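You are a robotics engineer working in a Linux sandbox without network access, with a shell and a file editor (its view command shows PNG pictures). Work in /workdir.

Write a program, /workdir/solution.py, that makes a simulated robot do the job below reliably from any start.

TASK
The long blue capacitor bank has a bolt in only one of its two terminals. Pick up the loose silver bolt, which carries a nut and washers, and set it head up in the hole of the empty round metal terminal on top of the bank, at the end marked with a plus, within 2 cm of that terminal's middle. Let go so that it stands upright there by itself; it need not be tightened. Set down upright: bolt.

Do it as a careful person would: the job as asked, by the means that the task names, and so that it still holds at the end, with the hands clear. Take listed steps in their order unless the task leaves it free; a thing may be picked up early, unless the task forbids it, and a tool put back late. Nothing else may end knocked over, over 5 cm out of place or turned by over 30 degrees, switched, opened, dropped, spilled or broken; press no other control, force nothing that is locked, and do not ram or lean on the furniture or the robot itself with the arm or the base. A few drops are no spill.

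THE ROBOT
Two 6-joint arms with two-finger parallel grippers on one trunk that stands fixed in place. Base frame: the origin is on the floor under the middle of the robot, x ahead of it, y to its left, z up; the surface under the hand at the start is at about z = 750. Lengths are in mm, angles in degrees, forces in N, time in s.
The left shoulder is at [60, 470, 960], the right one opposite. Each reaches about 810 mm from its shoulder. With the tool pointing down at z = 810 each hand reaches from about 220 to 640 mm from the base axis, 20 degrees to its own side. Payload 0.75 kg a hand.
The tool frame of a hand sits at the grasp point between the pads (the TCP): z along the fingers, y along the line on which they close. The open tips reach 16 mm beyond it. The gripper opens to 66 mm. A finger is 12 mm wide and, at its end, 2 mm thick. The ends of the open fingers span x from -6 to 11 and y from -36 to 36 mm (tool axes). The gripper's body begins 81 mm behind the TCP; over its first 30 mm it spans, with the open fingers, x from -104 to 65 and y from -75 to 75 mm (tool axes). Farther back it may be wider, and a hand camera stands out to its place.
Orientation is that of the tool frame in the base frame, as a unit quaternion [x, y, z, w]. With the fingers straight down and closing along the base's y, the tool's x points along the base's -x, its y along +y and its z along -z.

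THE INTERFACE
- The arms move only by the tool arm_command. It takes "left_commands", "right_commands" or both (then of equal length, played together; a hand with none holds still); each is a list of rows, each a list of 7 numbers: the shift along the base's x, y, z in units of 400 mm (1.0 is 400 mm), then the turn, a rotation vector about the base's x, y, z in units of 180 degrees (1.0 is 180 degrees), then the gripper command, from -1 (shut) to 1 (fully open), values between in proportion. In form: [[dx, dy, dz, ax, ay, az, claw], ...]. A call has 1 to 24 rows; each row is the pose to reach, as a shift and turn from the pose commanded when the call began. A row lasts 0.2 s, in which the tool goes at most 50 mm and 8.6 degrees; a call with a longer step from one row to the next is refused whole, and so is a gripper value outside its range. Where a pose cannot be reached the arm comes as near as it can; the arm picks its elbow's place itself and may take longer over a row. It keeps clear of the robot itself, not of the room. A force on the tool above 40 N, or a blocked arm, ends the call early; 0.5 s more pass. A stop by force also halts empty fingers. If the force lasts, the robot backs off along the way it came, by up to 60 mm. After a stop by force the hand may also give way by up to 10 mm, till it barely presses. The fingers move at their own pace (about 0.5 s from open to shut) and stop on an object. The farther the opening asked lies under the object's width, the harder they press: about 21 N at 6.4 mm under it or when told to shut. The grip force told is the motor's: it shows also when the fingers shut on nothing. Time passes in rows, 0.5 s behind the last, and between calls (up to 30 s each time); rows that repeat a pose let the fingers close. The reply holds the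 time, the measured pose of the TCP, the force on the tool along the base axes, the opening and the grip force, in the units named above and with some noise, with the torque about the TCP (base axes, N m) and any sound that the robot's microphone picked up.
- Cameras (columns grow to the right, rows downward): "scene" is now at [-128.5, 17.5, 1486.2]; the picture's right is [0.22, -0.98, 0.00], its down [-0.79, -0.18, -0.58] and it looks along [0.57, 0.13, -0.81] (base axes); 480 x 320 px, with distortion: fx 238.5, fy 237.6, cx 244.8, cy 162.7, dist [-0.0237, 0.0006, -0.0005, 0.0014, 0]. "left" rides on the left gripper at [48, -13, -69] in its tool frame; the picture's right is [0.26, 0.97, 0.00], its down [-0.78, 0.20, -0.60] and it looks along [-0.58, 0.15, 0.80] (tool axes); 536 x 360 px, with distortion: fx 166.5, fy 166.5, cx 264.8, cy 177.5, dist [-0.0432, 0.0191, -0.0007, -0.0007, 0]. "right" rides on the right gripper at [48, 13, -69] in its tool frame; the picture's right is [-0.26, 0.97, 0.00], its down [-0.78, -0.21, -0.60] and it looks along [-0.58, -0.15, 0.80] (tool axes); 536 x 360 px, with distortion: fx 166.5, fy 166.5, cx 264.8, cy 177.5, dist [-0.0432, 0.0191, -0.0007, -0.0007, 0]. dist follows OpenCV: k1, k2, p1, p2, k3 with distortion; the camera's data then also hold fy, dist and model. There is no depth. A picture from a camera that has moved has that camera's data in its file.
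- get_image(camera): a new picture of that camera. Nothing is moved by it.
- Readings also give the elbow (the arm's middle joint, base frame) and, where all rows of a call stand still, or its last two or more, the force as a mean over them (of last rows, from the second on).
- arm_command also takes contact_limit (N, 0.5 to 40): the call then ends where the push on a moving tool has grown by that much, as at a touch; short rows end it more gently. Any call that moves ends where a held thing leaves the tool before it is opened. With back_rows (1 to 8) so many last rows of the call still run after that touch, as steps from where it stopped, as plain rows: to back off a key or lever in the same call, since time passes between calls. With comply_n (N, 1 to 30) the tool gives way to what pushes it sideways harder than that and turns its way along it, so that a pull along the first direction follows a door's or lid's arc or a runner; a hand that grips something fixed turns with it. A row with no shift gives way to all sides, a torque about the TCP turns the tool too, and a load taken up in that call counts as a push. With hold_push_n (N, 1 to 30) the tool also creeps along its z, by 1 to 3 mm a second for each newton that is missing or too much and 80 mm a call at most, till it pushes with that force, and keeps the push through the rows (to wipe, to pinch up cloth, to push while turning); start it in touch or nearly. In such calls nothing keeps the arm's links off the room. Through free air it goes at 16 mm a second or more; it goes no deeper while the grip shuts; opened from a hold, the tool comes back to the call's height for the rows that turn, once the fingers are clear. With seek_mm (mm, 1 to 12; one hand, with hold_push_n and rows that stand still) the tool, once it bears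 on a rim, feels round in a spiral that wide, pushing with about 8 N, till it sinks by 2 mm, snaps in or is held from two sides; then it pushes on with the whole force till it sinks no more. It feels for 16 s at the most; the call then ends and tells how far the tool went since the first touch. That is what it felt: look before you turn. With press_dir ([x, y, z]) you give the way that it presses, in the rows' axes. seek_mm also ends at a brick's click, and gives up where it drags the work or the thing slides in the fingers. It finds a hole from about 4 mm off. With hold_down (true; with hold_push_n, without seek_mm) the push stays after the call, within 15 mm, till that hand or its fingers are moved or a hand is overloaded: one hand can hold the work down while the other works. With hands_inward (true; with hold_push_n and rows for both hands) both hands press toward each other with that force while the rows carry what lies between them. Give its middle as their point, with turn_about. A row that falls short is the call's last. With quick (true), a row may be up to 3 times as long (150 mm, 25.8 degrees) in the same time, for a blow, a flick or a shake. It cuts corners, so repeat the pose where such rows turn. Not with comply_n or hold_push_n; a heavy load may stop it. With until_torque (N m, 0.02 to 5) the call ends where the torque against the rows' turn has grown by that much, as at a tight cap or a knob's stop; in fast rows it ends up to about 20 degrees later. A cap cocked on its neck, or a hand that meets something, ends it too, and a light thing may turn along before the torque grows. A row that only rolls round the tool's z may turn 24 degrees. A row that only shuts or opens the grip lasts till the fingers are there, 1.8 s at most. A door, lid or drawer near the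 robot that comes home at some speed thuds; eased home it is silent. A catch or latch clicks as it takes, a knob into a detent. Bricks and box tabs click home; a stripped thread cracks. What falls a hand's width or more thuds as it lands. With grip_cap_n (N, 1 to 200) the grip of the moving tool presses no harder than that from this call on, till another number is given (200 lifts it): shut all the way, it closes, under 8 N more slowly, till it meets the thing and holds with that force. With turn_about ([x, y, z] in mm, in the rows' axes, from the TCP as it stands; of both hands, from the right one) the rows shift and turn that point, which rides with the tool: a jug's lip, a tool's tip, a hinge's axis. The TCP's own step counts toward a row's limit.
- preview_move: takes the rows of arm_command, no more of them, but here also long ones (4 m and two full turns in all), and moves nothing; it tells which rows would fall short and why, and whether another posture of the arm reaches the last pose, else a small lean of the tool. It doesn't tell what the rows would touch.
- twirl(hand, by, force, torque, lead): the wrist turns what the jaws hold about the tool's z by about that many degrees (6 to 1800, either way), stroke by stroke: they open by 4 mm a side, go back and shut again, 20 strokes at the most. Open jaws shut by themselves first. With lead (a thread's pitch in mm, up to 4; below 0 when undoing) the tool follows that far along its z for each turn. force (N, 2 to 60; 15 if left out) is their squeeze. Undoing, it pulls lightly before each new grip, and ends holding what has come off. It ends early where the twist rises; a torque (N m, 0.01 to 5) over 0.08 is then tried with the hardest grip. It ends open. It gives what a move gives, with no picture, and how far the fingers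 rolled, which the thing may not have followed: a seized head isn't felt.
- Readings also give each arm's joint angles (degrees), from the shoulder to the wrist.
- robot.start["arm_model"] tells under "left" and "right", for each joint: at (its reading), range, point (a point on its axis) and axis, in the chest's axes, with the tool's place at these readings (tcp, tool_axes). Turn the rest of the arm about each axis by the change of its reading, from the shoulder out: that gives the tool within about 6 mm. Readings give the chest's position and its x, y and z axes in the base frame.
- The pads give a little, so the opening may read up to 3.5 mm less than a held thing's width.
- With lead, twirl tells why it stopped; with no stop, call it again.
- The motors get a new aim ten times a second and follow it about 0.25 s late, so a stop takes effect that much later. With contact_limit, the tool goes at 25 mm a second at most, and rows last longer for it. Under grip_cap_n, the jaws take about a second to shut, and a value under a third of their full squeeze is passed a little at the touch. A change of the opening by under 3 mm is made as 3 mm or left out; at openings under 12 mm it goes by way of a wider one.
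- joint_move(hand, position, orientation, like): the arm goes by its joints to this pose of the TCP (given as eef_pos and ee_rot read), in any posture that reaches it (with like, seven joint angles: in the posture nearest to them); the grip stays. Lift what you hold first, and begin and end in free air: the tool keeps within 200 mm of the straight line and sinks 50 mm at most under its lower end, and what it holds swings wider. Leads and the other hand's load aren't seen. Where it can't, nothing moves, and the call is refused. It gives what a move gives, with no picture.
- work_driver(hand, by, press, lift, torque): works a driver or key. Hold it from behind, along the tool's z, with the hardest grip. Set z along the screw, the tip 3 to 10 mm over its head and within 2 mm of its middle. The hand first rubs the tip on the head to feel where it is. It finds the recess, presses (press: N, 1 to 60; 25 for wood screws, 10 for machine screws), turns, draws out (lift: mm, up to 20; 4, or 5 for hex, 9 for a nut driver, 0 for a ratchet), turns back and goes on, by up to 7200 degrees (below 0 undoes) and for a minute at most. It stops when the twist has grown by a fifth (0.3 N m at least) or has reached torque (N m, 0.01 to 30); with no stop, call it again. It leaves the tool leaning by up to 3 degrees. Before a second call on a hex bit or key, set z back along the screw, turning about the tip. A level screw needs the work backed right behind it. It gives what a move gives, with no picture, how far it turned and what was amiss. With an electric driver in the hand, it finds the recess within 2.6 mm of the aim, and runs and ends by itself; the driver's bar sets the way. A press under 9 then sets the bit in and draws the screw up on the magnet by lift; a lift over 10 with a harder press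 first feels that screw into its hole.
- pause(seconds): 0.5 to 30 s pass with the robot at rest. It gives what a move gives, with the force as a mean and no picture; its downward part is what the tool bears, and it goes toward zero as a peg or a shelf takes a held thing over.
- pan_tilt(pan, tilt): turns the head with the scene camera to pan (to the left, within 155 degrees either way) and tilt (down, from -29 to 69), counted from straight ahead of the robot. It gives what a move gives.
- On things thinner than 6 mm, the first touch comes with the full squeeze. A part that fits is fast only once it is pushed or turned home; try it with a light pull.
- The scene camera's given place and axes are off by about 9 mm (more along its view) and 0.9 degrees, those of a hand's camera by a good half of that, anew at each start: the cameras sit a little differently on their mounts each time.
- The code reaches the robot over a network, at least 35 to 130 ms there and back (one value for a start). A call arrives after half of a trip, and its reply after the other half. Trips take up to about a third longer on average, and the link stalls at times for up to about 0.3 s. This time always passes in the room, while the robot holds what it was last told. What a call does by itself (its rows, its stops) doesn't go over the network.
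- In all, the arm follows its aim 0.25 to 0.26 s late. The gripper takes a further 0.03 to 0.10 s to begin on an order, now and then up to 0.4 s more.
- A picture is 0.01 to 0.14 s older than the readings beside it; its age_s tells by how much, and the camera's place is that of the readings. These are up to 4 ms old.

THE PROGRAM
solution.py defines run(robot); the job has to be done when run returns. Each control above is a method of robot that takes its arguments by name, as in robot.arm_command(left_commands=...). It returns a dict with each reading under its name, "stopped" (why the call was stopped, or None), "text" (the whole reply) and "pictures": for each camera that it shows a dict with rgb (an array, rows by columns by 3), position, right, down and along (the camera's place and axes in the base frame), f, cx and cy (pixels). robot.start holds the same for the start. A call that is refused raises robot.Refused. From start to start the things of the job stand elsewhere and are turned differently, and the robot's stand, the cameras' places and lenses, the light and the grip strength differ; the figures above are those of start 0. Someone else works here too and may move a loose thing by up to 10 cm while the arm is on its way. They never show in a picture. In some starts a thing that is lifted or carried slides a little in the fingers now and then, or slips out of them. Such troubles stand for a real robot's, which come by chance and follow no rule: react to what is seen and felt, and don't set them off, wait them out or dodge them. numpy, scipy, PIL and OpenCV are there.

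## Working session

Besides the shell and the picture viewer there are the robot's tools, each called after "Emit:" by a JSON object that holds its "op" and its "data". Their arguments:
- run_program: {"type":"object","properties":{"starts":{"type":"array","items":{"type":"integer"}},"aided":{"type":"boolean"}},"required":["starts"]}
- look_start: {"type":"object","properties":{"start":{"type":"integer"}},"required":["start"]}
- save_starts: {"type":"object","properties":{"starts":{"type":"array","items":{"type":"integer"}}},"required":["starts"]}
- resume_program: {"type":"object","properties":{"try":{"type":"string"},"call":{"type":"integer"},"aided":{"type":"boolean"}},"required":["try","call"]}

Start 0 reads:
clock: 0.0
left_eef_pos: [332.6, 373.2, 1160.8]
left_ee_rot: [-0.001, 1.0, 0.003, -0.003]
left_force: [0.4, -0.7, -0.5]
left_torque: [-0.03, -0.05, -0.03]
left_opening: 65.9
left_gripper_force: 0.1
left_joint angles: [19.6, -10.0, 0.0, 81.6, -0.2, 108.9, 19.6]
left_elbow: [66.0, 468.1, 1266.0]
right_eef_pos: [396.1, -469.7, 1036.6]
right_ee_rot: [0.0, 1.0, 0.0, -0.004]
right_force: [-0.9, 0.0, -0.4]
right_torque: [0.02, -0.06, -0.03]
right_opening: 65.9
right_gripper_force: 0.1
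right_joint angles: [0.1, -3.9, 0.0, 99.1, 0.0, 85.4, 0.1]
right_elbow: [99.0, -470.0, 1262.9]
chest position: [-0.1, 0.2, 959.9]
chest axes: [[1.0, 0.0, 0.0], [0.0, 1.0, 0.0], [0.0, 0.0, 1.0]]
head pan, tilt: [12.5, 54.2]
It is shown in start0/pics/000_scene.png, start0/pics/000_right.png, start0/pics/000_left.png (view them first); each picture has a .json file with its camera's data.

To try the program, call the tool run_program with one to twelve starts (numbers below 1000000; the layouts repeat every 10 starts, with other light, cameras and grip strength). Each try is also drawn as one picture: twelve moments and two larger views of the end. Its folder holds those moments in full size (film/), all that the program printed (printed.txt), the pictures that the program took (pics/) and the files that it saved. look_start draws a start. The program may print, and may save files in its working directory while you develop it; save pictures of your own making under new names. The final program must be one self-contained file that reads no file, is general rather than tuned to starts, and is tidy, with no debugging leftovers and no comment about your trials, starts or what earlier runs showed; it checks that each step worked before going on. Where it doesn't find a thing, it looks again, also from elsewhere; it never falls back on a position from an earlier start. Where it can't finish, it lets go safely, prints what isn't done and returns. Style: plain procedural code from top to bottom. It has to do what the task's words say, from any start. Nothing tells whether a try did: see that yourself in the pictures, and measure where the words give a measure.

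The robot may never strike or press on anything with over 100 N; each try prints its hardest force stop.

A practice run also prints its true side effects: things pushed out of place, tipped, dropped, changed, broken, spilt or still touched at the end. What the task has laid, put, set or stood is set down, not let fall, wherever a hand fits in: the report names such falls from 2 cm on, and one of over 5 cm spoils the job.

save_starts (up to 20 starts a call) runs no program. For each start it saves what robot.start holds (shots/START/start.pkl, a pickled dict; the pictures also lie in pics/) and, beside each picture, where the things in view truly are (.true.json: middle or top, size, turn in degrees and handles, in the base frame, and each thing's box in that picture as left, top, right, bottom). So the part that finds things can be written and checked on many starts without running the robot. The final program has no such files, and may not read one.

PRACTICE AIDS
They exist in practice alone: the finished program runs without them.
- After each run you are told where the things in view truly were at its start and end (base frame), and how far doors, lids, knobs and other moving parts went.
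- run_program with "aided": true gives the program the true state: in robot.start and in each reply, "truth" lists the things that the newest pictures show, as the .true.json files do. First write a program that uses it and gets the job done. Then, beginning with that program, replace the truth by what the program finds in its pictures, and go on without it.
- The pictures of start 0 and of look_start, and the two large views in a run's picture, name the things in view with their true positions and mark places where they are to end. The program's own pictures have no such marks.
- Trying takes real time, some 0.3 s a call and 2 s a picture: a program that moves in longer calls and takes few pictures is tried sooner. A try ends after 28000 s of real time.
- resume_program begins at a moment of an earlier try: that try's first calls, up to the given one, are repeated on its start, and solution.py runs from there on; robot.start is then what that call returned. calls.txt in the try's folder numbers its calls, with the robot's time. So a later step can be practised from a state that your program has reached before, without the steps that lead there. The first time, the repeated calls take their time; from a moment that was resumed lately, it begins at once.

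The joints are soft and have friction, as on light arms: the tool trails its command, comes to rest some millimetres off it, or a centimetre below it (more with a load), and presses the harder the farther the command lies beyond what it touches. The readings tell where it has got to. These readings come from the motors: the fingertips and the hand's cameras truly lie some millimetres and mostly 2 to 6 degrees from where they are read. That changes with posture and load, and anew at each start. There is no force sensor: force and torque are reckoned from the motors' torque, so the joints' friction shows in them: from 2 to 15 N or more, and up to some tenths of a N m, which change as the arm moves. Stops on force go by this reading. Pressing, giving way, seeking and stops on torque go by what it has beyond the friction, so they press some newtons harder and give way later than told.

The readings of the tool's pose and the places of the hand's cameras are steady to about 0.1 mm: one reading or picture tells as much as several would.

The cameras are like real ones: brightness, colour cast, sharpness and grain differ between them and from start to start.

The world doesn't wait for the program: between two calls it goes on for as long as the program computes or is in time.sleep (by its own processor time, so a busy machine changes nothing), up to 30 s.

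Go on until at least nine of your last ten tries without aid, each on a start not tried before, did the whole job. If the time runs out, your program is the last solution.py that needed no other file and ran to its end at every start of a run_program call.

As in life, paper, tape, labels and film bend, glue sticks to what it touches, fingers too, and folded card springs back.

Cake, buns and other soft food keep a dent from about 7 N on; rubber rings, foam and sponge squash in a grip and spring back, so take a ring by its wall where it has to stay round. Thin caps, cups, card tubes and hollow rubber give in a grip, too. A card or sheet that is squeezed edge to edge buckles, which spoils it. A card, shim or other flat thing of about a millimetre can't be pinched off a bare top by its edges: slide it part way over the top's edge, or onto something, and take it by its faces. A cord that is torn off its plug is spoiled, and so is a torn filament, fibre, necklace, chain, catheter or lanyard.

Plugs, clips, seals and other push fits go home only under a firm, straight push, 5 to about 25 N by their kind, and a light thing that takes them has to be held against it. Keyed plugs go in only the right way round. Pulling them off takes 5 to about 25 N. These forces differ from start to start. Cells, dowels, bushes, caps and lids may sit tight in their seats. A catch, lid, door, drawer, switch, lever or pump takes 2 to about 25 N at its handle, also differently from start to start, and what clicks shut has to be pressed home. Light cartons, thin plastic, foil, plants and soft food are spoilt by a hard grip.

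View /workdir/start0/pics/000_scene.png

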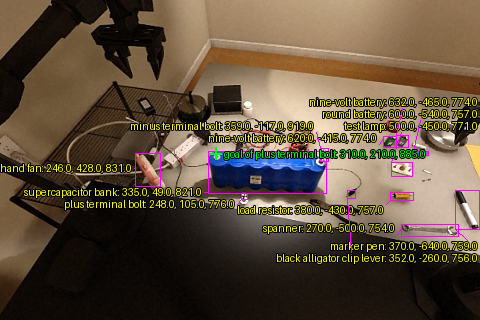

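View /workdir/start0/pics/000_right.png

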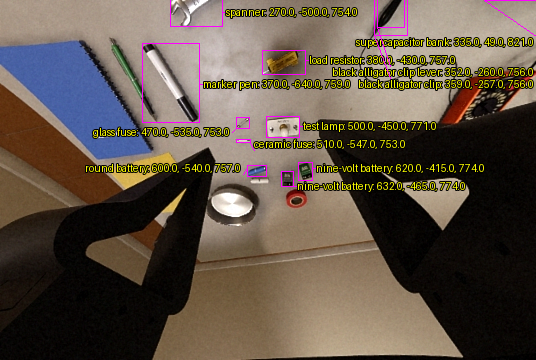

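View /workdir/start0/pics/000_left.png

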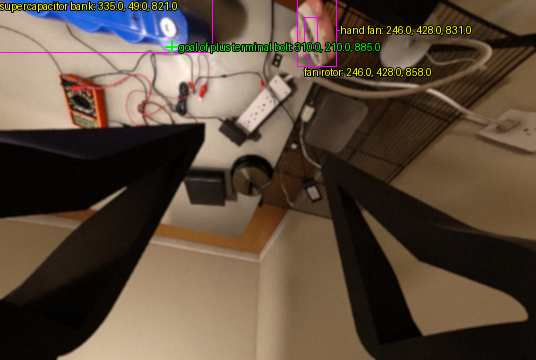

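```bash
cd /workdir; ls -laR . | head -50; for f in start0/pics/*.json; do echo $f; cat $f; echo; done; nproc; free -g; python3 -c "import cv2, scipy, numpy; print(cv2.__version__, scipy.__version__, numpy.__version__)"; pip list 2>/dev/null
```

```text
.:
total 16
drwxr-xr-x  4 agent agent 4096 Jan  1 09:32 .
drwxr-xr-x 22 root  root  4096 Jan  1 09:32 ..
drwxr-xr-x  2 agent agent 4096 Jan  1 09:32 pics
drwxr-xr-x  3 agent agent 4096 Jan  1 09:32 start0

./pics:
total 8
drwxr-xr-x 2 agent agent 4096 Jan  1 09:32 .
drwxr-xr-x 4 agent agent 4096 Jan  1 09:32 ..

./start0:
total 12
drwxr-xr-x 3 agent agent 4096 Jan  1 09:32 .
drwxr-xr-x 4 agent agent 4096 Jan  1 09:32 ..
drwxr-xr-x 2 agent agent 4096 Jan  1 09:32 pics

./start0/pics:
total 824
drwxr-xr-x 2 agent agent   4096 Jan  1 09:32 .
drwxr-xr-x 3 agent agent   4096 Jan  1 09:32 ..
-rw-r--r-- 1 agent agent    274 Jan  1  1970 000_left.json
-rw-r--r-- 1 agent agent 260744 Jan  1  1970 000_left.png
-rw-r--r-- 1 agent agent    279 Jan  1  1970 000_right.json
-rw-r--r-- 1 agent agent 313573 Jan  1  1970 000_right.png
-rw-r--r-- 1 agent agent    275 Jan  1  1970 000_scene.json
-rw-r--r-- 1 agent agent 245724 Jan  1  1970 000_scene.png
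start0/pics/000_left.json
{"position": [285.9, 360.1, 1230.6], "right": [-0.257, 0.9664, 0.0075], "down": [0.7793, 0.2027, 0.593], "along": [0.5715, 0.1581, -0.8052], "f": 166.5, "cx": 264.8, "cy": 177.5, "fy": 166.5, "dist": [-0.0432, 0.0191, -0.0007, -0.0007, 0], "model": "radial", "age_s": 0.044}
start0/pics/000_right.json
{"position": [348.3, -457.0, 1105.5], "right": [0.2566, 0.9665, -0.0021], "down": [0.7804, -0.2059, 0.5904], "along": [0.5703, -0.1532, -0.8071], "f": 166.5, "cx": 264.8, "cy": 177.5, "fy": 166.5, "dist": [-0.0432, 0.0191, -0.0007, -0.0007, 0], "model": "radial", "age_s": 0.031}
start0/pics/000_scene.json
{"position": [-128.5, 17.5, 1486.2], "right": [0.2169, -0.9762, 0.0], "down": [-0.7919, -0.1759, -0.5847], "along": [0.5708, 0.1268, -0.8112], "f": 238.5, "cx": 244.8, "cy": 162.7, "fy": 237.6, "dist": [-0.0237, 0.0006, -0.0005, 0.0014, 0], "model": "radial", "age_s": 0.015}
2
               total        used        free      shared  buff/cache   available
Mem:               3           0           3           0           0           3
Swap:              0           0           0
4.12.0 1.16.1 2.3.5
```

Emit:
{"op": "save_starts", "data": {"starts": [0,1,2,3,4,5,6,7,8,9,10,11,12,13,14,15,16,17,18,19]}}

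```text
shots/0: start.pkl, pics/000_scene.true.json, pics/000_right.true.json, pics/000_left.true.json
shots/1: start.pkl, pics/000_scene.true.json, pics/000_right.true.json, pics/000_left.true.json
shots/2: start.pkl, pics/000_scene.true.json, pics/000_right.true.json, pics/000_left.true.json
shots/3: start.pkl, pics/000_scene.true.json, pics/000_right.true.json, pics/000_left.true.json
shots/4: start.pkl, pics/000_scene.true.json, pics/000_right.true.json, pics/000_left.true.json
shots/5: start.pkl, pics/000_scene.true.json, pics/000_right.true.json, pics/000_left.true.json
shots/6: start.pkl, pics/000_scene.true.json, pics/000_right.true.json, pics/000_left.true.json
shots/7: start.pkl, pics/000_scene.true.json, pics/000_right.true.json, pics/000_left.true.json
shots/8: start.pkl, pics/000_scene.true.json, pics/000_right.true.json, pics/000_left.true.json
shots/9: start.pkl, pics/000_scene.true.json, pics/000_right.true.json, pics/000_left.true.json
shots/10: start.pkl, pics/000_scene.true.json, pics/000_right.true.json, pics/000_left.true.json
shots/11: start.pkl, pics/000_scene.true.json, pics/000_right.true.json, pics/000_left.true.json
shots/12: start.pkl, pics/000_scene.true.json, pics/000_right.true.json, pics/000_left.true.json
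shots/13: start.pkl, pics/000_scene.true.json, pics/000_right.true.json, pics/000_left.true.json
shots/14: start.pkl, pics/000_scene.true.json, pics/000_right.true.json, pics/000_left.true.json
shots/15: start.pkl, pics/000_scene.true.json, pics/000_right.true.json, pics/000_left.true.json
shots/16: start.pkl, pics/000_scene.true.json, pics/000_right.true.json, pics/000_left.true.json
shots/17: start.pkl, pics/000_scene.true.json, pics/000_right.true.json, pics/000_left.true.json
shots/18: start.pkl, pics/000_scene.true.json, pics/000_right.true.json, pics/000_left.true.json
shots/19: start.pkl, pics/000_scene.true.json, pics/000_right.true.json, pics/000_left.true.json
```

```bash
cd /workdir; ls shots/0/pics; cat shots/0/pics/000_scene.true.json; echo; python3 -c "
import pickle
s=pickle.load(open('shots/0/start.pkl','rb'))
for k,v in s.items():
    if k=='pictures':
        for c,p in v.items(): print(c,{a:(b if a!='rgb' else b.shape) for a,b in p.items()})
    else: print(k,repr(v))
"
```

```text
000_left.json
000_left.png
000_left.true.json
000_right.json
000_right.png
000_right.true.json
000_scene.json
000_scene.png
000_scene.true.json
{"time_s": 0.0, "things": [{"name": "plus terminal bolt", "centre": [248.0, 105.0, 776.0], "size": [18.0, 18.0, 52.0], "yaw": -128.0, "tilt": 0, "foot_top_z": [750.0, 802.0], "box": [241, 193, 247, 199]}, {"name": "supercapacitor bank", "centre": [335.0, 49.0, 821.0], "size": [374.0, 62.0, 143.0], "yaw": -82.0, "tilt": 0, "foot_top_z": [750.0, 893.0], "box": [208, 151, 326, 193]}, {"name": "load resistor", "centre": [380.0, -430.0, 757.0], "size": [80.0, 29.0, 15.0], "yaw": -78.0, "tilt": 0, "foot_top_z": [750.0, 765.0], "box": [390, 192, 413, 200]}, {"name": "test lamp", "centre": [500.0, -450.0, 771.0], "size": [70.0, 40.0, 43.0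], "yaw": -98.0, "tilt": 0, "foot_top_z": [750.0, 793.0], "box": [391, 162, 412, 176]}, {"name": "glass fuse", "centre": [470.0, -535.0, 753.0], "size": [32.0, 6.0, 6.0], "yaw": -65.0, "tilt": 0, "foot_top_z": [750.0, 756.0]}, {"name": "spanner", "centre": [270.0, -500.0, 754.0], "size": [174.0, 30.0, 9.0], "yaw": -82.0, "tilt": 1, "foot_top_z": [748.0, 759.0], "handles": [[270.0, -501.0, 754.0]], "box": [401, 224, 458, 236]}, {"name": "ceramic fuse", "centre": [510.0, -547.0, 753.0], "size": [32.0, 6.0, 6.0], "yaw": -105.0, "tilt": 0, "foot_top_z": [750.0, 756.0]}, {"name": "fan rotor", "centre": [246.0, 428.0, 858.0], "moves": "turns", "axis": [0.78, -0.63, 0.0], "pivot": [244.0, 430.0, 858.0], "now": -0.0, "shut_open": [0.0, 360.0]}, {"name": "marker pen", "centre": [370.0, -640.0, 759.0], "size": [135.0, 20.0, 18.0], "yaw": 7.0, "tilt": 0, "foot_top_z": [750.0, 768.0], "box": [455, 190, 479, 229]}, {"name": "nine-volt battery", "centre": [620.0, -415.0, 774.0], "size": [26.0, 17.0, 48.0], "yaw": -80.0, "tilt": 0, "foot_top_z": [750.0, 798.0], "box": [383, 136, 396, 147]}, {"name": "hand fan", "centre": [246.0, 428.0, 831.0], "size": [92.0, 35.0, 155.0], "yaw": 51.0, "tilt": 0, "foot_top_z": [754.0, 909.0], "box": [135, 153, 160, 186]}, {"name": "round battery", "centre": [600.0, -540.0, 757.0], "size": [50.0, 14.0, 14.0], "yaw": -82.0, "tilt": 0, "foot_top_z": [750.0, 764.0], "box": [413, 151, 428, 155]}, {"name": "black alligator clip lever", "centre": [352.0, -260.0, 756.0], "moves": "turns", "axis": [-0.03, 0.03, 1.0], "pivot": [354.0, -256.0, 756.0], "now": -0.0, "shut_open": [0.0, 38.0], "box": [347, 190, 355, 198]}, {"name": "nine-volt battery", "centre": [632.0, -465.0, 774.0], "size": [26.0, 17.0, 48.0], "yaw": -105.0, "tilt": 0, "foot_top_z": [750.0, 798.0],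 "box": [396, 135, 408, 147]}, {"name": "black alligator clip", "centre": [359.0, -257.0, 756.0], "size": [54.0, 10.0, 12.0], "yaw": 138.0, "tilt": 2, "foot_top_z": [749.0, 763.0]}, {"name": "minus terminal bolt", "centre": [359.0, -117.0, 919.0], "size": [18.0, 18.0, 68.0], "yaw": -82.0, "tilt": 0, "foot_top_z": [885.0, 953.0], "box": [320, 148, 328, 161]}]}
stopped None
text 'clock: 0.0\nleft_eef_pos: [332.6, 373.2, 1160.8]\nleft_ee_rot: [-0.001, 1.0, 0.003, -0.003]\nleft_force: [0.4, -0.7, -0.5]\nleft_torque: [-0.03, -0.05, -0.03]\nleft_opening: 65.9\nleft_gripper_force: 0.1\nleft_joint angles: [19.6, -10.0, 0.0, 81.6, -0.2, 108.9, 19.6]\nleft_elbow: [66.0, 468.1, 1266.0]\nright_eef_pos: [396.1, -469.7, 1036.6]\nright_ee_rot: [0.0, 1.0, 0.0, -0.004]\nright_force: [-0.9, 0.0, -0.4]\nright_torque: [0.02, -0.06, -0.03]\nright_opening: 65.9\nright_gripper_force: 0.1\nright_joint angles: [0.1, -3.9, 0.0, 99.1, 0.0, 85.4, 0.1]\nright_elbow: [99.0, -470.0, 1262.9]\nchest position: [-0.1, 0.2, 959.9]\nchest axes: [[1.0, 0.0, 0.0], [0.0, 1.0, 0.0], [0.0, 0.0, 1.0]]\nhead pan, tilt: [12.5, 54.2]'
clock 0.0
left_eef_pos [332.6, 373.2, 1160.8]
left_ee_rot [-0.001, 1.0, 0.003, -0.003]
left_force [0.4, -0.7, -0.5]
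left_torque [-0.03, -0.05, -0.03]
left_opening 65.9
left_gripper_force 0.1
left_joint angles [19.6, -10.0, 0.0, 81.6, -0.2, 108.9, 19.6]
left_elbow [66.0, 468.1, 1266.0]
right_eef_pos [396.1, -469.7, 1036.6]
right_ee_rot [0.0, 1.0, 0.0, -0.004]
right_force [-0.9, 0.0, -0.4]
right_torque [0.02, -0.06, -0.03]
right_opening 65.9
right_gripper_force 0.1
right_joint angles [0.1, -3.9, 0.0, 99.1, 0.0, 85.4, 0.1]
right_elbow [99.0, -470.0, 1262.9]
chest position [-0.1, 0.2, 959.9]
chest axes [[1.0, 0.0, 0.0], [0.0, 1.0, 0.0], [0.0, 0.0, 1.0]]
head pan, tilt [12.5, 54.2]
scene {'position': array([-128.5,   17.5, 1486.2]), 'right': array([ 0.2169, -0.9762,  0.    ]), 'down': array([-0.7919, -0.1759, -0.5847]), 'along': array([ 0.5708,  0.1268, -0.8112]), 'f': 238.5, 'cx': 244.8, 'cy': 162.7, 'fy': 237.6, 'dist': array([-0.0237,  0.0006, -0.0005,  0.0014,  0.    ]), 'model': 'radial', 'age_s': 0.015, 'rgb': (320, 480, 3)}
right {'position': array([ 348.3, -457. , 1105.5]), 'right': array([ 0.2566,  0.9665, -0.0021]), 'down': array([ 0.7804, -0.2059,  0.5904]), 'along': array([ 0.5703, -0.1532, -0.8071]), 'f': 166.5, 'cx': 264.8, 'cy': 177.5, 'fy': 166.5, 'dist': array([-0.0432,  0.0191, -0.0007, -0.0007,  0.    ]), 'model': 'radial', 'age_s': 0.031, 'rgb': (360, 536, 3)}
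left {'position': array([ 285.9,  360.1, 1230.6]), 'right': array([-0.257 ,  0.9664,  0.0075]), 'down': array([0.7793, 0.2027, 0.593 ]), 'along': array([ 0.5715,  0.1581, -0.8052]), 'f': 166.5, 'cx': 264.8, 'cy': 177.5, 'fy': 166.5, 'dist': array([-0.0432,  0.0191, -0.0007, -0.0007,  0.    ]), 'model': 'radial', 'age_s': 0.044, 'rgb': (360, 536, 3)}
arm_model {'left': {'at': [19.63, -10.0, 0.0, 81.57, -0.15, 108.95, 19.6], 'range': [[-175.0, 175.0], [-104.0, 70.0], [0.0, 0.0], [2.0, 178.0], [-175.0, 175.0], [-105.0, 126.0], [-175.0, 175.0]], 'point': [[60.0, 470.0, -48.0], [60.0, 470.0, 0.0], [60.0, 470.0, 0.0], [66.2, 467.8, 305.8], [244.9, 404.0, 369.0], [334.2, 372.2, 400.6], [333.4, 372.7, 295.9]], 'axis': [[0.0, 0.0, -1.0], [0.336, 0.9419, 0.0], [0.0, 0.0, 0.0], [0.336, 0.9419, 0.0], [-0.8935, 0.3188, -0.3162], [0.3352, 0.9421, 0.0025], [0.0077, -0.0054, 1.0]], 'slides': [False, False, False, False, False, False, False], 'tcp': [332.8, 373.2, 200.9], 'tool_axes': [[-1.0, -0.0011, 0.0069], [-0.0011, 1.0, 0.0054], [-0.0069, 0.0054, -1.0]]}, 'right': {'at': [0.09, -3.88, 0.0, 99.06, -0.03, 85.36, 0.1], 'range': [[-175.0, 175.0], [-104.0, 70.0], [0.0, 0.0], [2.0, 178.0], [-175.0, 175.0], [-105.0, 126.0], [-175.0, 175.0]], 'point': [[60.0, -470.0, -48.1], [60.0, -470.0, 0.0], [60.0, -470.0, 0.0], [99.1, -469.9, 303.3], [298.3, -469.6, 285.3], [397.9, -469.5, 276.3], [396.9, -469.5, 171.6]], 'axis': [[0.0, 0.0, 1.0], [-0.0016, 1.0, 0.0], [0.0, 0.0, 0.0], [-0.0016, 1.0, 0.0], [0.9959, 0.0016, -0.0902], [-0.0017, 1.0, -0.0006], [-0.0094, -0.0006, -1.0]], 'slides': [False, False, False, False, False, False, False], 'tcp': [396.1, -469.6, 76.6], 'tool_axes': [[-1.0, 0.0008, 0.0086], [0.0008, 1.0, -0.0006], [-0.0086, -0.0006, -1.0]]}}
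```

```bash
cd /workdir; cat > ls_truth.py <<'E'
import json,pickle,glob
for i in range(20):
    s=pickle.load(open(f'shots/{i}/start.pkl','rb'))
    d={}
    for c in ['scene','left','right']:
        for t in json.load(open(f'shots/{i}/pics/000_{c}.true.json'))['things']:
            d.setdefault(t['name'],t)
    print(i,'head',s['head pan, tilt'],'L',s['left_eef_pos'],'R',s['right_eef_pos'],'chest',s['chest position'],s['pictures']['scene']['position'], s['pictures']['scene']['f'],s['pictures']['left']['f'])
    for n in ['plus terminal bolt','supercapacitor bank','minus terminal bolt','hand fan']:
        t=d.get(n)
        print('    ',n, None if t is None else (t['centre'],t['size'],t['yaw'],t['tilt'],t['foot_top_z'],t.get('box')))
E
python3 ls_truth.py
python3 -c "
from PIL import Image
for k in range(2):
    im=Image.new('RGB',(480*3,320*4))
    for i in range(10):
        im.paste(Image.open(f'shots/{i+10*k}/pics/000_scene.png'),(480*(i%3),320*(i//3)))
    im.save(f'm{k}.png')
"
```

```text
0 head [12.5, 54.2] L [332.6, 373.2, 1160.8] R [396.1, -469.7, 1036.6] chest [-0.1, 0.2, 959.9] [-128.5   17.5 1486.2] 238.5 166.5
     plus terminal bolt ([248.0, 105.0, 776.0], [18.0, 18.0, 52.0], -128.0, 0, [750.0, 802.0], [241, 193, 247, 199])
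     supercapacitor bank ([335.0, 49.0, 821.0], [374.0, 62.0, 143.0], -82.0, 0, [750.0, 893.0], [208, 151, 326, 193])
     minus terminal bolt ([359.0, -117.0, 919.0], [18.0, 18.0, 68.0], -82.0, 0, [885.0, 953.0], [320, 148, 328, 161])
     hand fan ([246.0, 428.0, 831.0], [92.0, 35.0, 155.0], 51.0, 0, [754.0, 909.0], [135, 153, 160, 186])
1 head [15.9, 62.0] L [374.8, 353.2, 1110.2] R [285.8, -50.2, 1041.6] chest [0.1, 0.0, 960.1] [-139.3   19.3 1476. ] 196.7 166.5
     plus terminal bolt ([302.0, -20.0, 776.0], [18.0, 18.0, 52.0], -111.0, 0, [750.0, 802.0], None)
     supercapacitor bank ([385.0, 49.0, 821.0], [374.0, 62.0, 143.0], -82.0, 0, [750.0, 893.0], [222, 109, 317, 148])
     minus terminal bolt ([409.0, -117.0, 919.0], [18.0, 18.0, 68.0], -82.0, 0, [885.0, 953.0], None)
     hand fan ([296.0, 428.0, 831.0], [92.0, 35.0, 155.0], 51.0, 0, [754.0, 909.0], [164, 106, 183, 136])
2 head [20.8, 53.0] L [330.8, 354.3, 1068.1] R [289.9, -8.4, 1041.1] chest [0.0, -0.0, 960.0] [-130.5   29.  1488. ] 263.9 166.5
     plus terminal bolt ([302.0, 42.0, 776.0], [18.0, 18.0, 52.0], -154.0, 0, [750.0, 802.0], [286, 190, 292, 197])
     supercapacitor bank ([385.0, 49.0, 821.0], [374.0, 62.0, 143.0], -82.0, 0, [750.0, 893.0], [237, 137, 364, 195])
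     minus terminal bolt ([409.0, -117.0, 919.0], [18.0, 18.0, 68.0], -82.0, 0, [885.0, 953.0], [358, 146, 369, 160])
     hand fan ([296.0, 428.0, 831.0], [92.0, 35.0, 155.0], 51.0, 0, [754.0, 909.0], [162, 130, 184, 167])
3 head [7.3, 58.0] L [400.7, 387.7, 1093.1] R [395.7, -469.3, 1036.5] chest [0.2, 0.0, 959.8] [-132.     9.6 1481.1] 203.2 166.5
     plus terminal bolt None
     supercapacitor bank ([385.0, 99.0, 821.0], [374.0, 62.0, 143.0], -82.0, 0, [750.0, 893.0], [193, 125, 290, 158])
     minus terminal bolt None
     hand fan ([296.0, 478.0, 831.0], [92.0, 35.0, 155.0], 51.0, 0, [754.0, 909.0], [131, 131, 155, 159])
4 head [-7.8, 59.4] L [320.9, 269.0, 1125.1] R [288.9, -23.1, 1041.2] chest [0.1, -0.1, 960.1] [-133.8  -10.  1479.3] 232.8 166.5
     plus terminal bolt ([237.0, -12.0, 776.0], [18.0, 18.0, 52.0], -114.0, 0, [750.0, 802.0], [228, 168, 233, 176])
     supercapacitor bank ([335.0, 49.0, 821.0], [374.0, 62.0, 143.0], -82.0, 0, [750.0, 893.0], [147, 115, 264, 173])
     minus terminal bolt ([359.0, -117.0, 919.0], [18.0, 18.0, 68.0], -82.0, 0, [885.0, 953.0], [255, 105, 261, 119])
     hand fan ([246.0, 428.0, 831.0], [92.0, 35.0, 155.0], 51.0, 0, [754.0, 909.0], [64, 163, 105, 191])
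5 head [3.6, 41.9] L [302.1, 185.2, 1079.8] R [286.6, -43.1, 1041.7] chest [0.0, -0.0, 960.2] [-114.     5.8 1504.9] 208.1 166.5
     plus terminal bolt ([340.0, -26.0, 776.0], [18.0, 18.0, 52.0], 77.0, 0, [750.0, 802.0], None)
     supercapacitor bank ([435.0, 49.0, 821.0], [374.0, 62.0, 143.0], -82.0, 0, [750.0, 893.0], [193, 179, 288, 216])
     minus terminal bolt ([459.0, -117.0, 919.0], [18.0, 18.0, 68.0], -82.0, 0, [885.0, 953.0], None)
     hand fan ([346.0, 428.0, 831.0], [92.0, 35.0, 155.0], 51.0, 0, [754.0, 909.0], [129, 193, 151, 221])
6 head [5.3, 52.8] L [344.4, 317.6, 1138.2] R [289.7, -8.7, 1041.3] chest [0.1, 0.1, 959.9] [-125.3    7.6 1488.2] 248.7 166.5
     plus terminal bolt ([237.0, -31.0, 776.0], [18.0, 18.0, 52.0], 100.0, 0, [750.0, 802.0], [262, 202, 268, 210])
     supercapacitor bank ([335.0, 49.0, 821.0], [374.0, 62.0, 143.0], -82.0, 0, [750.0, 893.0], [180, 152, 303, 193])
     minus terminal bolt ([359.0, -117.0, 919.0], [18.0, 18.0, 68.0], -82.0, 0, [885.0, 953.0], [296, 142, 303, 156])
     hand fan ([246.0, 428.0, 831.0], [92.0, 35.0, 155.0], 51.0, 0, [754.0, 909.0], [101, 163, 132, 198])
7 head [6.2, 65.1] L [359.7, 310.0, 1118.4] R [287.8, -36.0, 1041.5] chest [-0.1, -0.0, 960.1] [-141.4    7.2 1472.3] 242.2 166.5
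     plus terminal bolt ([236.0, 2.0, 776.0], [18.0, 18.0, 52.0], -88.0, 0, [750.0, 802.0], [259, 147, 265, 155])
     supercapacitor bank ([335.0, 49.0, 821.0], [374.0, 62.0, 143.0], -82.0, 0, [750.0, 893.0], [189, 96, 312, 140])
     minus terminal bolt ([359.0, -117.0, 919.0], [18.0, 18.0, 68.0], -82.0, 0, [885.0, 953.0], [306, 87, 314, 101])
     hand fan ([246.0, 428.0, 831.0], [92.0, 35.0, 155.0], 51.0, 0, [754.0, 909.0], [109, 110, 142, 144])
8 head [13.3, 45.4] L [281.7, 214.8, 1137.3] R [284.8, -51.7, 1041.8] chest [0.1, 0.2, 960.1] [-119.5   20.7 1499.3] 217.9 166.5
     plus terminal bolt ([302.0, -24.0, 776.0], [18.0, 18.0, 52.0], 162.0, 0, [750.0, 802.0], [283, 214, 288, 221])
     supercapacitor bank ([385.0, 49.0, 821.0], [374.0, 62.0, 143.0], -82.0, 0, [750.0, 893.0], [220, 171, 324, 210])
     minus terminal bolt ([409.0, -117.0, 919.0], [18.0, 18.0, 68.0], -82.0, 0, [885.0, 953.0], [318, 169, 325, 181])
     hand fan None
9 head [13.6, 53.1] L [395.7, 448.4, 1115.0] R [396.2, -470.1, 1037.1] chest [-0.0, -0.0, 960.0] [-127.6   19.2 1487.8] 239.0 166.5
     plus terminal bolt ([250.0, 110.0, 776.0], [18.0, 18.0, 52.0], 82.0, 0, [750.0, 802.0], [243, 193, 248, 201])
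     supercapacitor bank ([335.0, 99.0, 821.0], [374.0, 62.0, 143.0], -82.0, 0, [750.0, 893.0], [196, 148, 316, 193])
     minus terminal bolt None
     hand fan ([246.0, 478.0, 831.0], [92.0, 35.0, 155.0], 51.0, 0, [754.0, 909.0], [122, 149, 148, 183])
10 head [-1.0, 54.0] L [339.0, 414.0, 1082.8] R [396.1, -469.5, 1036.5] chest [0.1, 0.0, 960.1] [-1.2640e+02 -1.3000e+00  1.4865e+03] 207.0 166.5
     plus terminal bolt None
     supercapacitor bank ([335.0, 49.0, 821.0], [374.0, 62.0, 143.0], -82.0, 0, [750.0, 893.0], [184, 149, 284, 191])
     minus terminal bolt None
     hand fan ([246.0, 428.0, 831.0], [92.0, 35.0, 155.0], 51.0, 0, [754.0, 909.0], [117, 175, 145, 201])
11 head [19.7, 43.0] L [307.3, 284.9, 1171.2] R [289.7, -13.9, 1041.3] chest [-0.1, 0.1, 959.9] [-120.2   31.1 1503.1] 205.9 166.5
     plus terminal bolt ([302.0, -20.0, 776.0], [18.0, 18.0, 52.0], -111.0, 0, [750.0, 802.0], [292, 230, 298, 237])
     supercapacitor bank ([385.0, 49.0, 821.0], [374.0, 62.0, 143.0], -82.0, 0, [750.0, 893.0], [236, 183, 336, 228])
     minus terminal bolt ([409.0, -117.0, 919.0], [18.0, 18.0, 68.0], -82.0, 0, [885.0, 953.0], [330, 189, 337, 201])
     hand fan ([296.0, 428.0, 831.0], [92.0, 35.0, 155.0], 51.0, 0, [754.0, 909.0], [178, 179, 195, 208])
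12 head [6.5, 49.5] L [276.1, 314.7, 1169.1] R [289.6, -10.7, 1041.6] chest [0.1, 0.1, 960.0] [-121.8    9.7 1493.1] 196.1 166.5
     plus terminal bolt ([302.0, 42.0, 776.0], [18.0, 18.0, 52.0], -154.0, 0, [750.0, 802.0], None)
     supercapacitor bank ([385.0, 49.0, 821.0], [374.0, 62.0, 143.0], -82.0, 0, [750.0, 893.0], [202, 155, 294, 186])
     minus terminal bolt ([409.0, -117.0, 919.0], [18.0, 18.0, 68.0], -82.0, 0, [885.0, 953.0], [289, 148, 294, 158])
     hand fan ([296.0, 428.0, 831.0], [92.0, 35.0, 155.0], 51.0, 0, [754.0, 909.0], [141, 161, 163, 188])
13 head [22.5, 62.1] L [300.3, 291.0, 1155.7] R [395.9, -469.4, 1036.6] chest [0.1, -0.0, 960.0] [-142.2   26.9 1475.9] 202.7 166.5
     plus terminal bolt ([304.0, 30.0, 776.0], [18.0, 18.0, 52.0], 174.0, 0, [750.0, 802.0], None)
     supercapacitor bank ([385.0, 99.0, 821.0], [374.0, 62.0, 143.0], -82.0, 0, [750.0, 893.0], [236, 102, 336, 151])
     minus terminal bolt None
     hand fan ([296.0, 478.0, 831.0], [92.0, 35.0, 155.0], 51.0, 0, [754.0, 909.0], [178, 94, 196, 125])
14 head [21.9, 58.5] L [311.8, 279.4, 1172.2] R [286.2, -45.4, 1041.3] chest [0.1, -0.1, 960.1] [-137.4   28.  1480.3] 215.9 166.5
     plus terminal bolt ([237.0, -12.0, 776.0], [18.0, 18.0, 52.0], -113.0, 0, [750.0, 802.0], [296, 179, 302, 186])
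     supercapacitor bank ([335.0, 49.0, 821.0], [374.0, 62.0, 143.0], -82.0, 0, [750.0, 893.0], [241, 124, 352, 177])
     minus terminal bolt ([359.0, -117.0, 919.0], [18.0, 18.0, 68.0], -82.0, 0, [885.0, 953.0], [347, 136, 357, 148])
     hand fan None
15 head [-6.7, 40.2] L [300.6, 187.5, 1110.3] R [285.4, -51.2, 1041.9] chest [-0.1, -0.0, 960.2] [-113.1  -11.1 1507.7] 210.9 166.5
     plus terminal bolt ([340.0, -26.0, 776.0], [18.0, 18.0, 52.0], 77.0, 0, [750.0, 802.0], [232, 229, 237, 236])
     supercapacitor bank ([435.0, 49.0, 821.0], [374.0, 62.0, 143.0], -82.0, 0, [750.0, 893.0], [162, 185, 260, 234])
     minus terminal bolt ([459.0, -117.0, 919.0], [18.0, 18.0, 68.0], -82.0, 0, [885.0, 953.0], None)
     hand fan ([346.0, 428.0, 831.0], [92.0, 35.0, 155.0], 51.0, 0, [754.0, 909.0], [90, 219, 118, 249])
16 head [6.8, 51.3] L [364.1, 279.6, 1096.2] R [289.7, -0.2, 1040.8] chest [-0.1, 0.1, 960.2] [-123.8   10.  1490.4] 213.1 166.5
     plus terminal bolt ([237.0, -31.0, 776.0], [18.0, 18.0, 52.0], 100.0, 0, [750.0, 802.0], [268, 202, 273, 209])
     supercapacitor bank ([335.0, 49.0, 821.0], [374.0, 62.0, 143.0], -82.0, 0, [750.0, 893.0], [201, 159, 305, 193])
     minus terminal bolt ([359.0, -117.0, 919.0], [18.0, 18.0, 68.0], -82.0, 0, [885.0, 953.0], [299, 151, 305, 164])
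     hand fan ([246.0, 428.0, 831.0], [92.0, 35.0, 155.0], 51.0, 0, [754.0, 909.0], [134, 167, 158, 195])
17 head [9.4, 51.7] L [329.6, 354.7, 1115.0] R [290.0, -0.8, 1040.9] chest [0.1, -0.1, 960.0] [-124.8   13.7 1489.9] 219.1 166.5
     plus terminal bolt ([236.0, 2.0, 776.0], [18.0, 18.0, 52.0], -88.0, 0, [750.0, 802.0], [266, 205, 271, 211])
     supercapacitor bank ([335.0, 49.0, 821.0], [374.0, 62.0, 143.0], -82.0, 0, [750.0, 893.0], [207, 159, 315, 197])
     minus terminal bolt ([359.0, -117.0, 919.0], [18.0, 18.0, 68.0], -82.0, 0, [885.0, 953.0], [310, 155, 317, 167])
     hand fan ([246.0, 428.0, 831.0], [92.0, 35.0, 155.0], 51.0, 0, [754.0, 909.0], [139, 163, 163, 193])
18 head [22.1, 54.4] L [382.6, 288.1, 1043.9] R [285.5, -47.8, 1041.4] chest [0.1, -0.1, 960.0] [-132.7   30.2 1485.9] 197.3 166.5
     plus terminal bolt ([302.0, -24.0, 776.0], [18.0, 18.0, 52.0], 162.0, 0, [750.0, 802.0], None)
     supercapacitor bank ([385.0, 49.0, 821.0], [374.0, 62.0, 143.0], -82.0, 0, [750.0, 893.0], [240, 139, 335, 184])
     minus terminal bolt ([409.0, -117.0, 919.0], [18.0, 18.0, 68.0], -82.0, 0, [885.0, 953.0], [330, 148, 338, 158])
     hand fan ([296.0, 428.0, 831.0], [92.0, 35.0, 155.0], 51.0, 0, [754.0, 909.0], [185, 132, 201, 160])
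19 head [-7.0, 55.4] L [263.4, 403.1, 1141.2] R [396.0, -470.2, 1037.1] chest [-0.0, -0.0, 960.0] [-128.6   -9.6 1484.6] 230.0 166.5
     plus terminal bolt ([250.0, 110.0, 776.0], [18.0, 18.0, 52.0], 82.0, 0, [750.0, 802.0], [193, 188, 199, 196])
     supercapacitor bank ([335.0, 99.0, 821.0], [374.0, 62.0, 143.0], -82.0, 0, [750.0, 893.0], [136, 138, 252, 194])
     minus terminal bolt None
     hand fan ([246.0, 478.0, 831.0], [92.0, 35.0, 155.0], 51.0, 0, [754.0, 909.0], [51, 182, 92, 211])
```

View /workdir/m0.png

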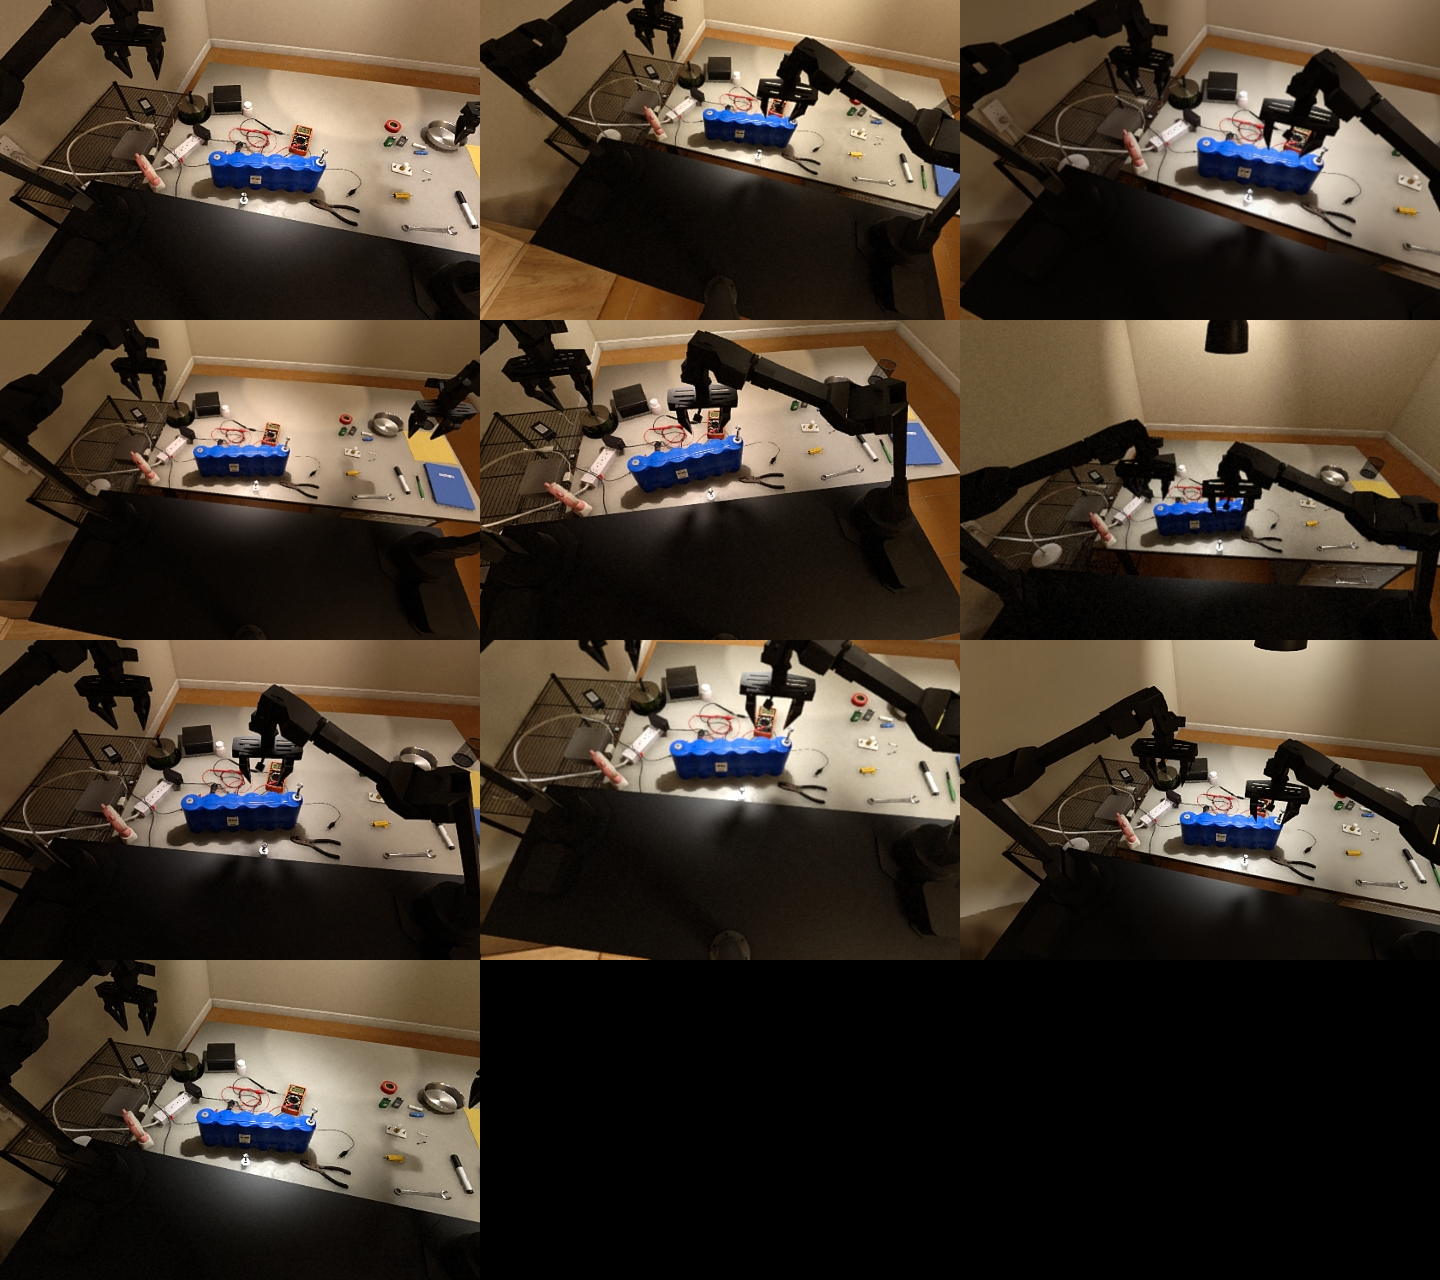

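View /workdir/m1.png

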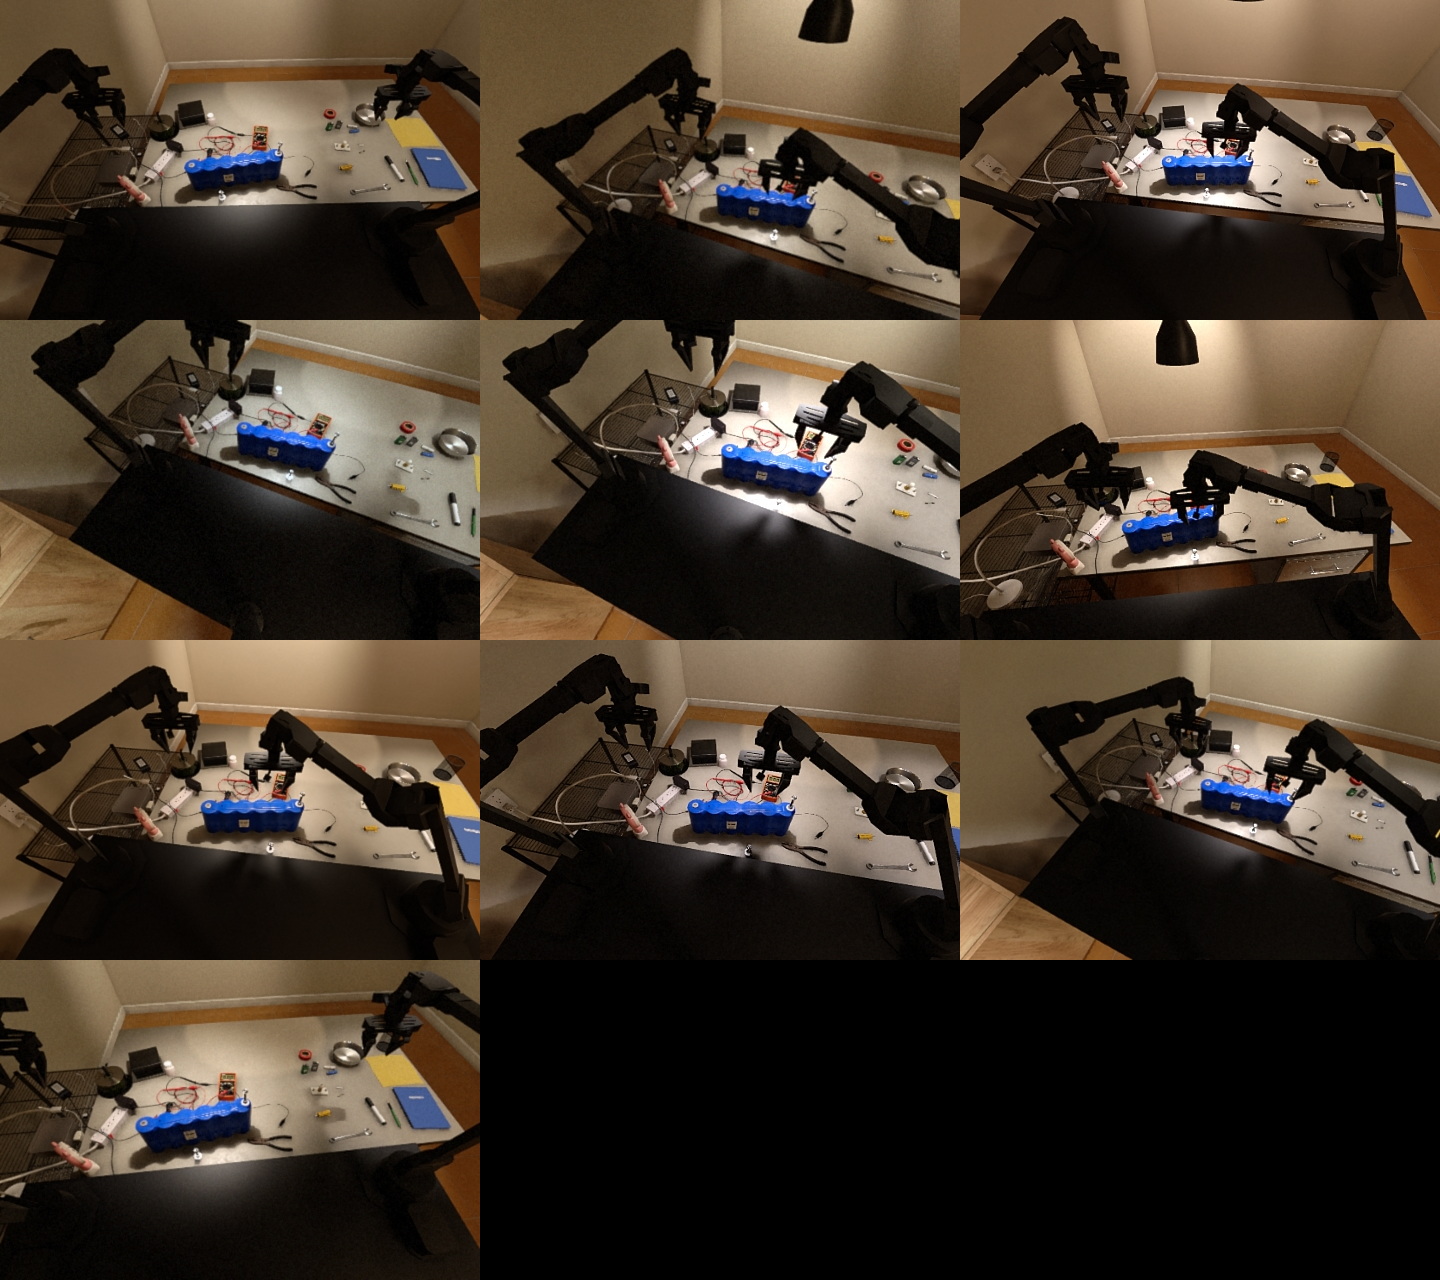

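```bash
cd /workdir; cat > util.py <<'E'
import numpy as np, cv2, json, pickle
from PIL import Image
def project(cam,P):
    P=np.atleast_2d(np.asarray(P,float))-np.asarray(cam['position'],float)
    x=P@np.asarray(cam['right'])/(P@np.asarray(cam['along'])); y=P@np.asarray(cam['down'])/(P@np.asarray(cam['along']))
    k1,k2,p1,p2,k3=cam['dist']; r2=x*x+y*y; s=1+k1*r2+k2*r2*r2+k3*r2**3
    xd=x*s+2*p1*x*y+p2*(r2+2*x*x); yd=y*s+p1*(r2+2*y*y)+2*p2*x*y
    return np.stack([cam['f']*xd+cam['cx'],cam['fy']*yd+cam['cy']],-1)
def crop(rgb,c,r,z,interp=cv2.INTER_CUBIC):
    M=np.array([[z,0,z*(r-c[0])],[0,z,z*(r-c[1])]],float)
    return cv2.warpAffine(rgb,M,(int(2*r*z),int(2*r*z)),flags=interp)
def sheet(ims,cols,path):
    h=max(i.shape[0] for i in ims); w=max(i.shape[1] for i in ims)
    rows=(len(ims)+cols-1)//cols
    S=np.zeros((rows*h,cols*w,3),np.uint8)
    for k,i in enumerate(ims):
        S[(k//cols)*h:(k//cols)*h+i.shape[0],(k%cols)*w:(k%cols)*w+i.shape[1]]=i
    Image.fromarray(S).save(path)
E
cat > z.py <<'E'
from util import *
B={0:[248,105],1:[302,-20],2:[302,42],3:[304,30],4:[237,-12],5:[340,-26],6:[237,-31],7:[236,2],8:[302,-24],9:[250,110]}
ims=[]
for i in range(20):
    s=pickle.load(open(f'shots/{i}/start.pkl','rb')); c=s['pictures']['scene']
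    p=project(c,B[i%10]+[776])[0]
    ims.append(crop(c['rgb'],p,16,8))
sheet(ims,5,'z.png')
ims=[]
for i in [1,2,4,5,6,7]:
    s=pickle.load(open(f'shots/{i}/start.pkl','rb')); c=s['pictures']['right']
    ims.append(c['rgb'])
sheet(ims,3,'z2.png')
E
python3 z.py
```

```text
(no output)
```

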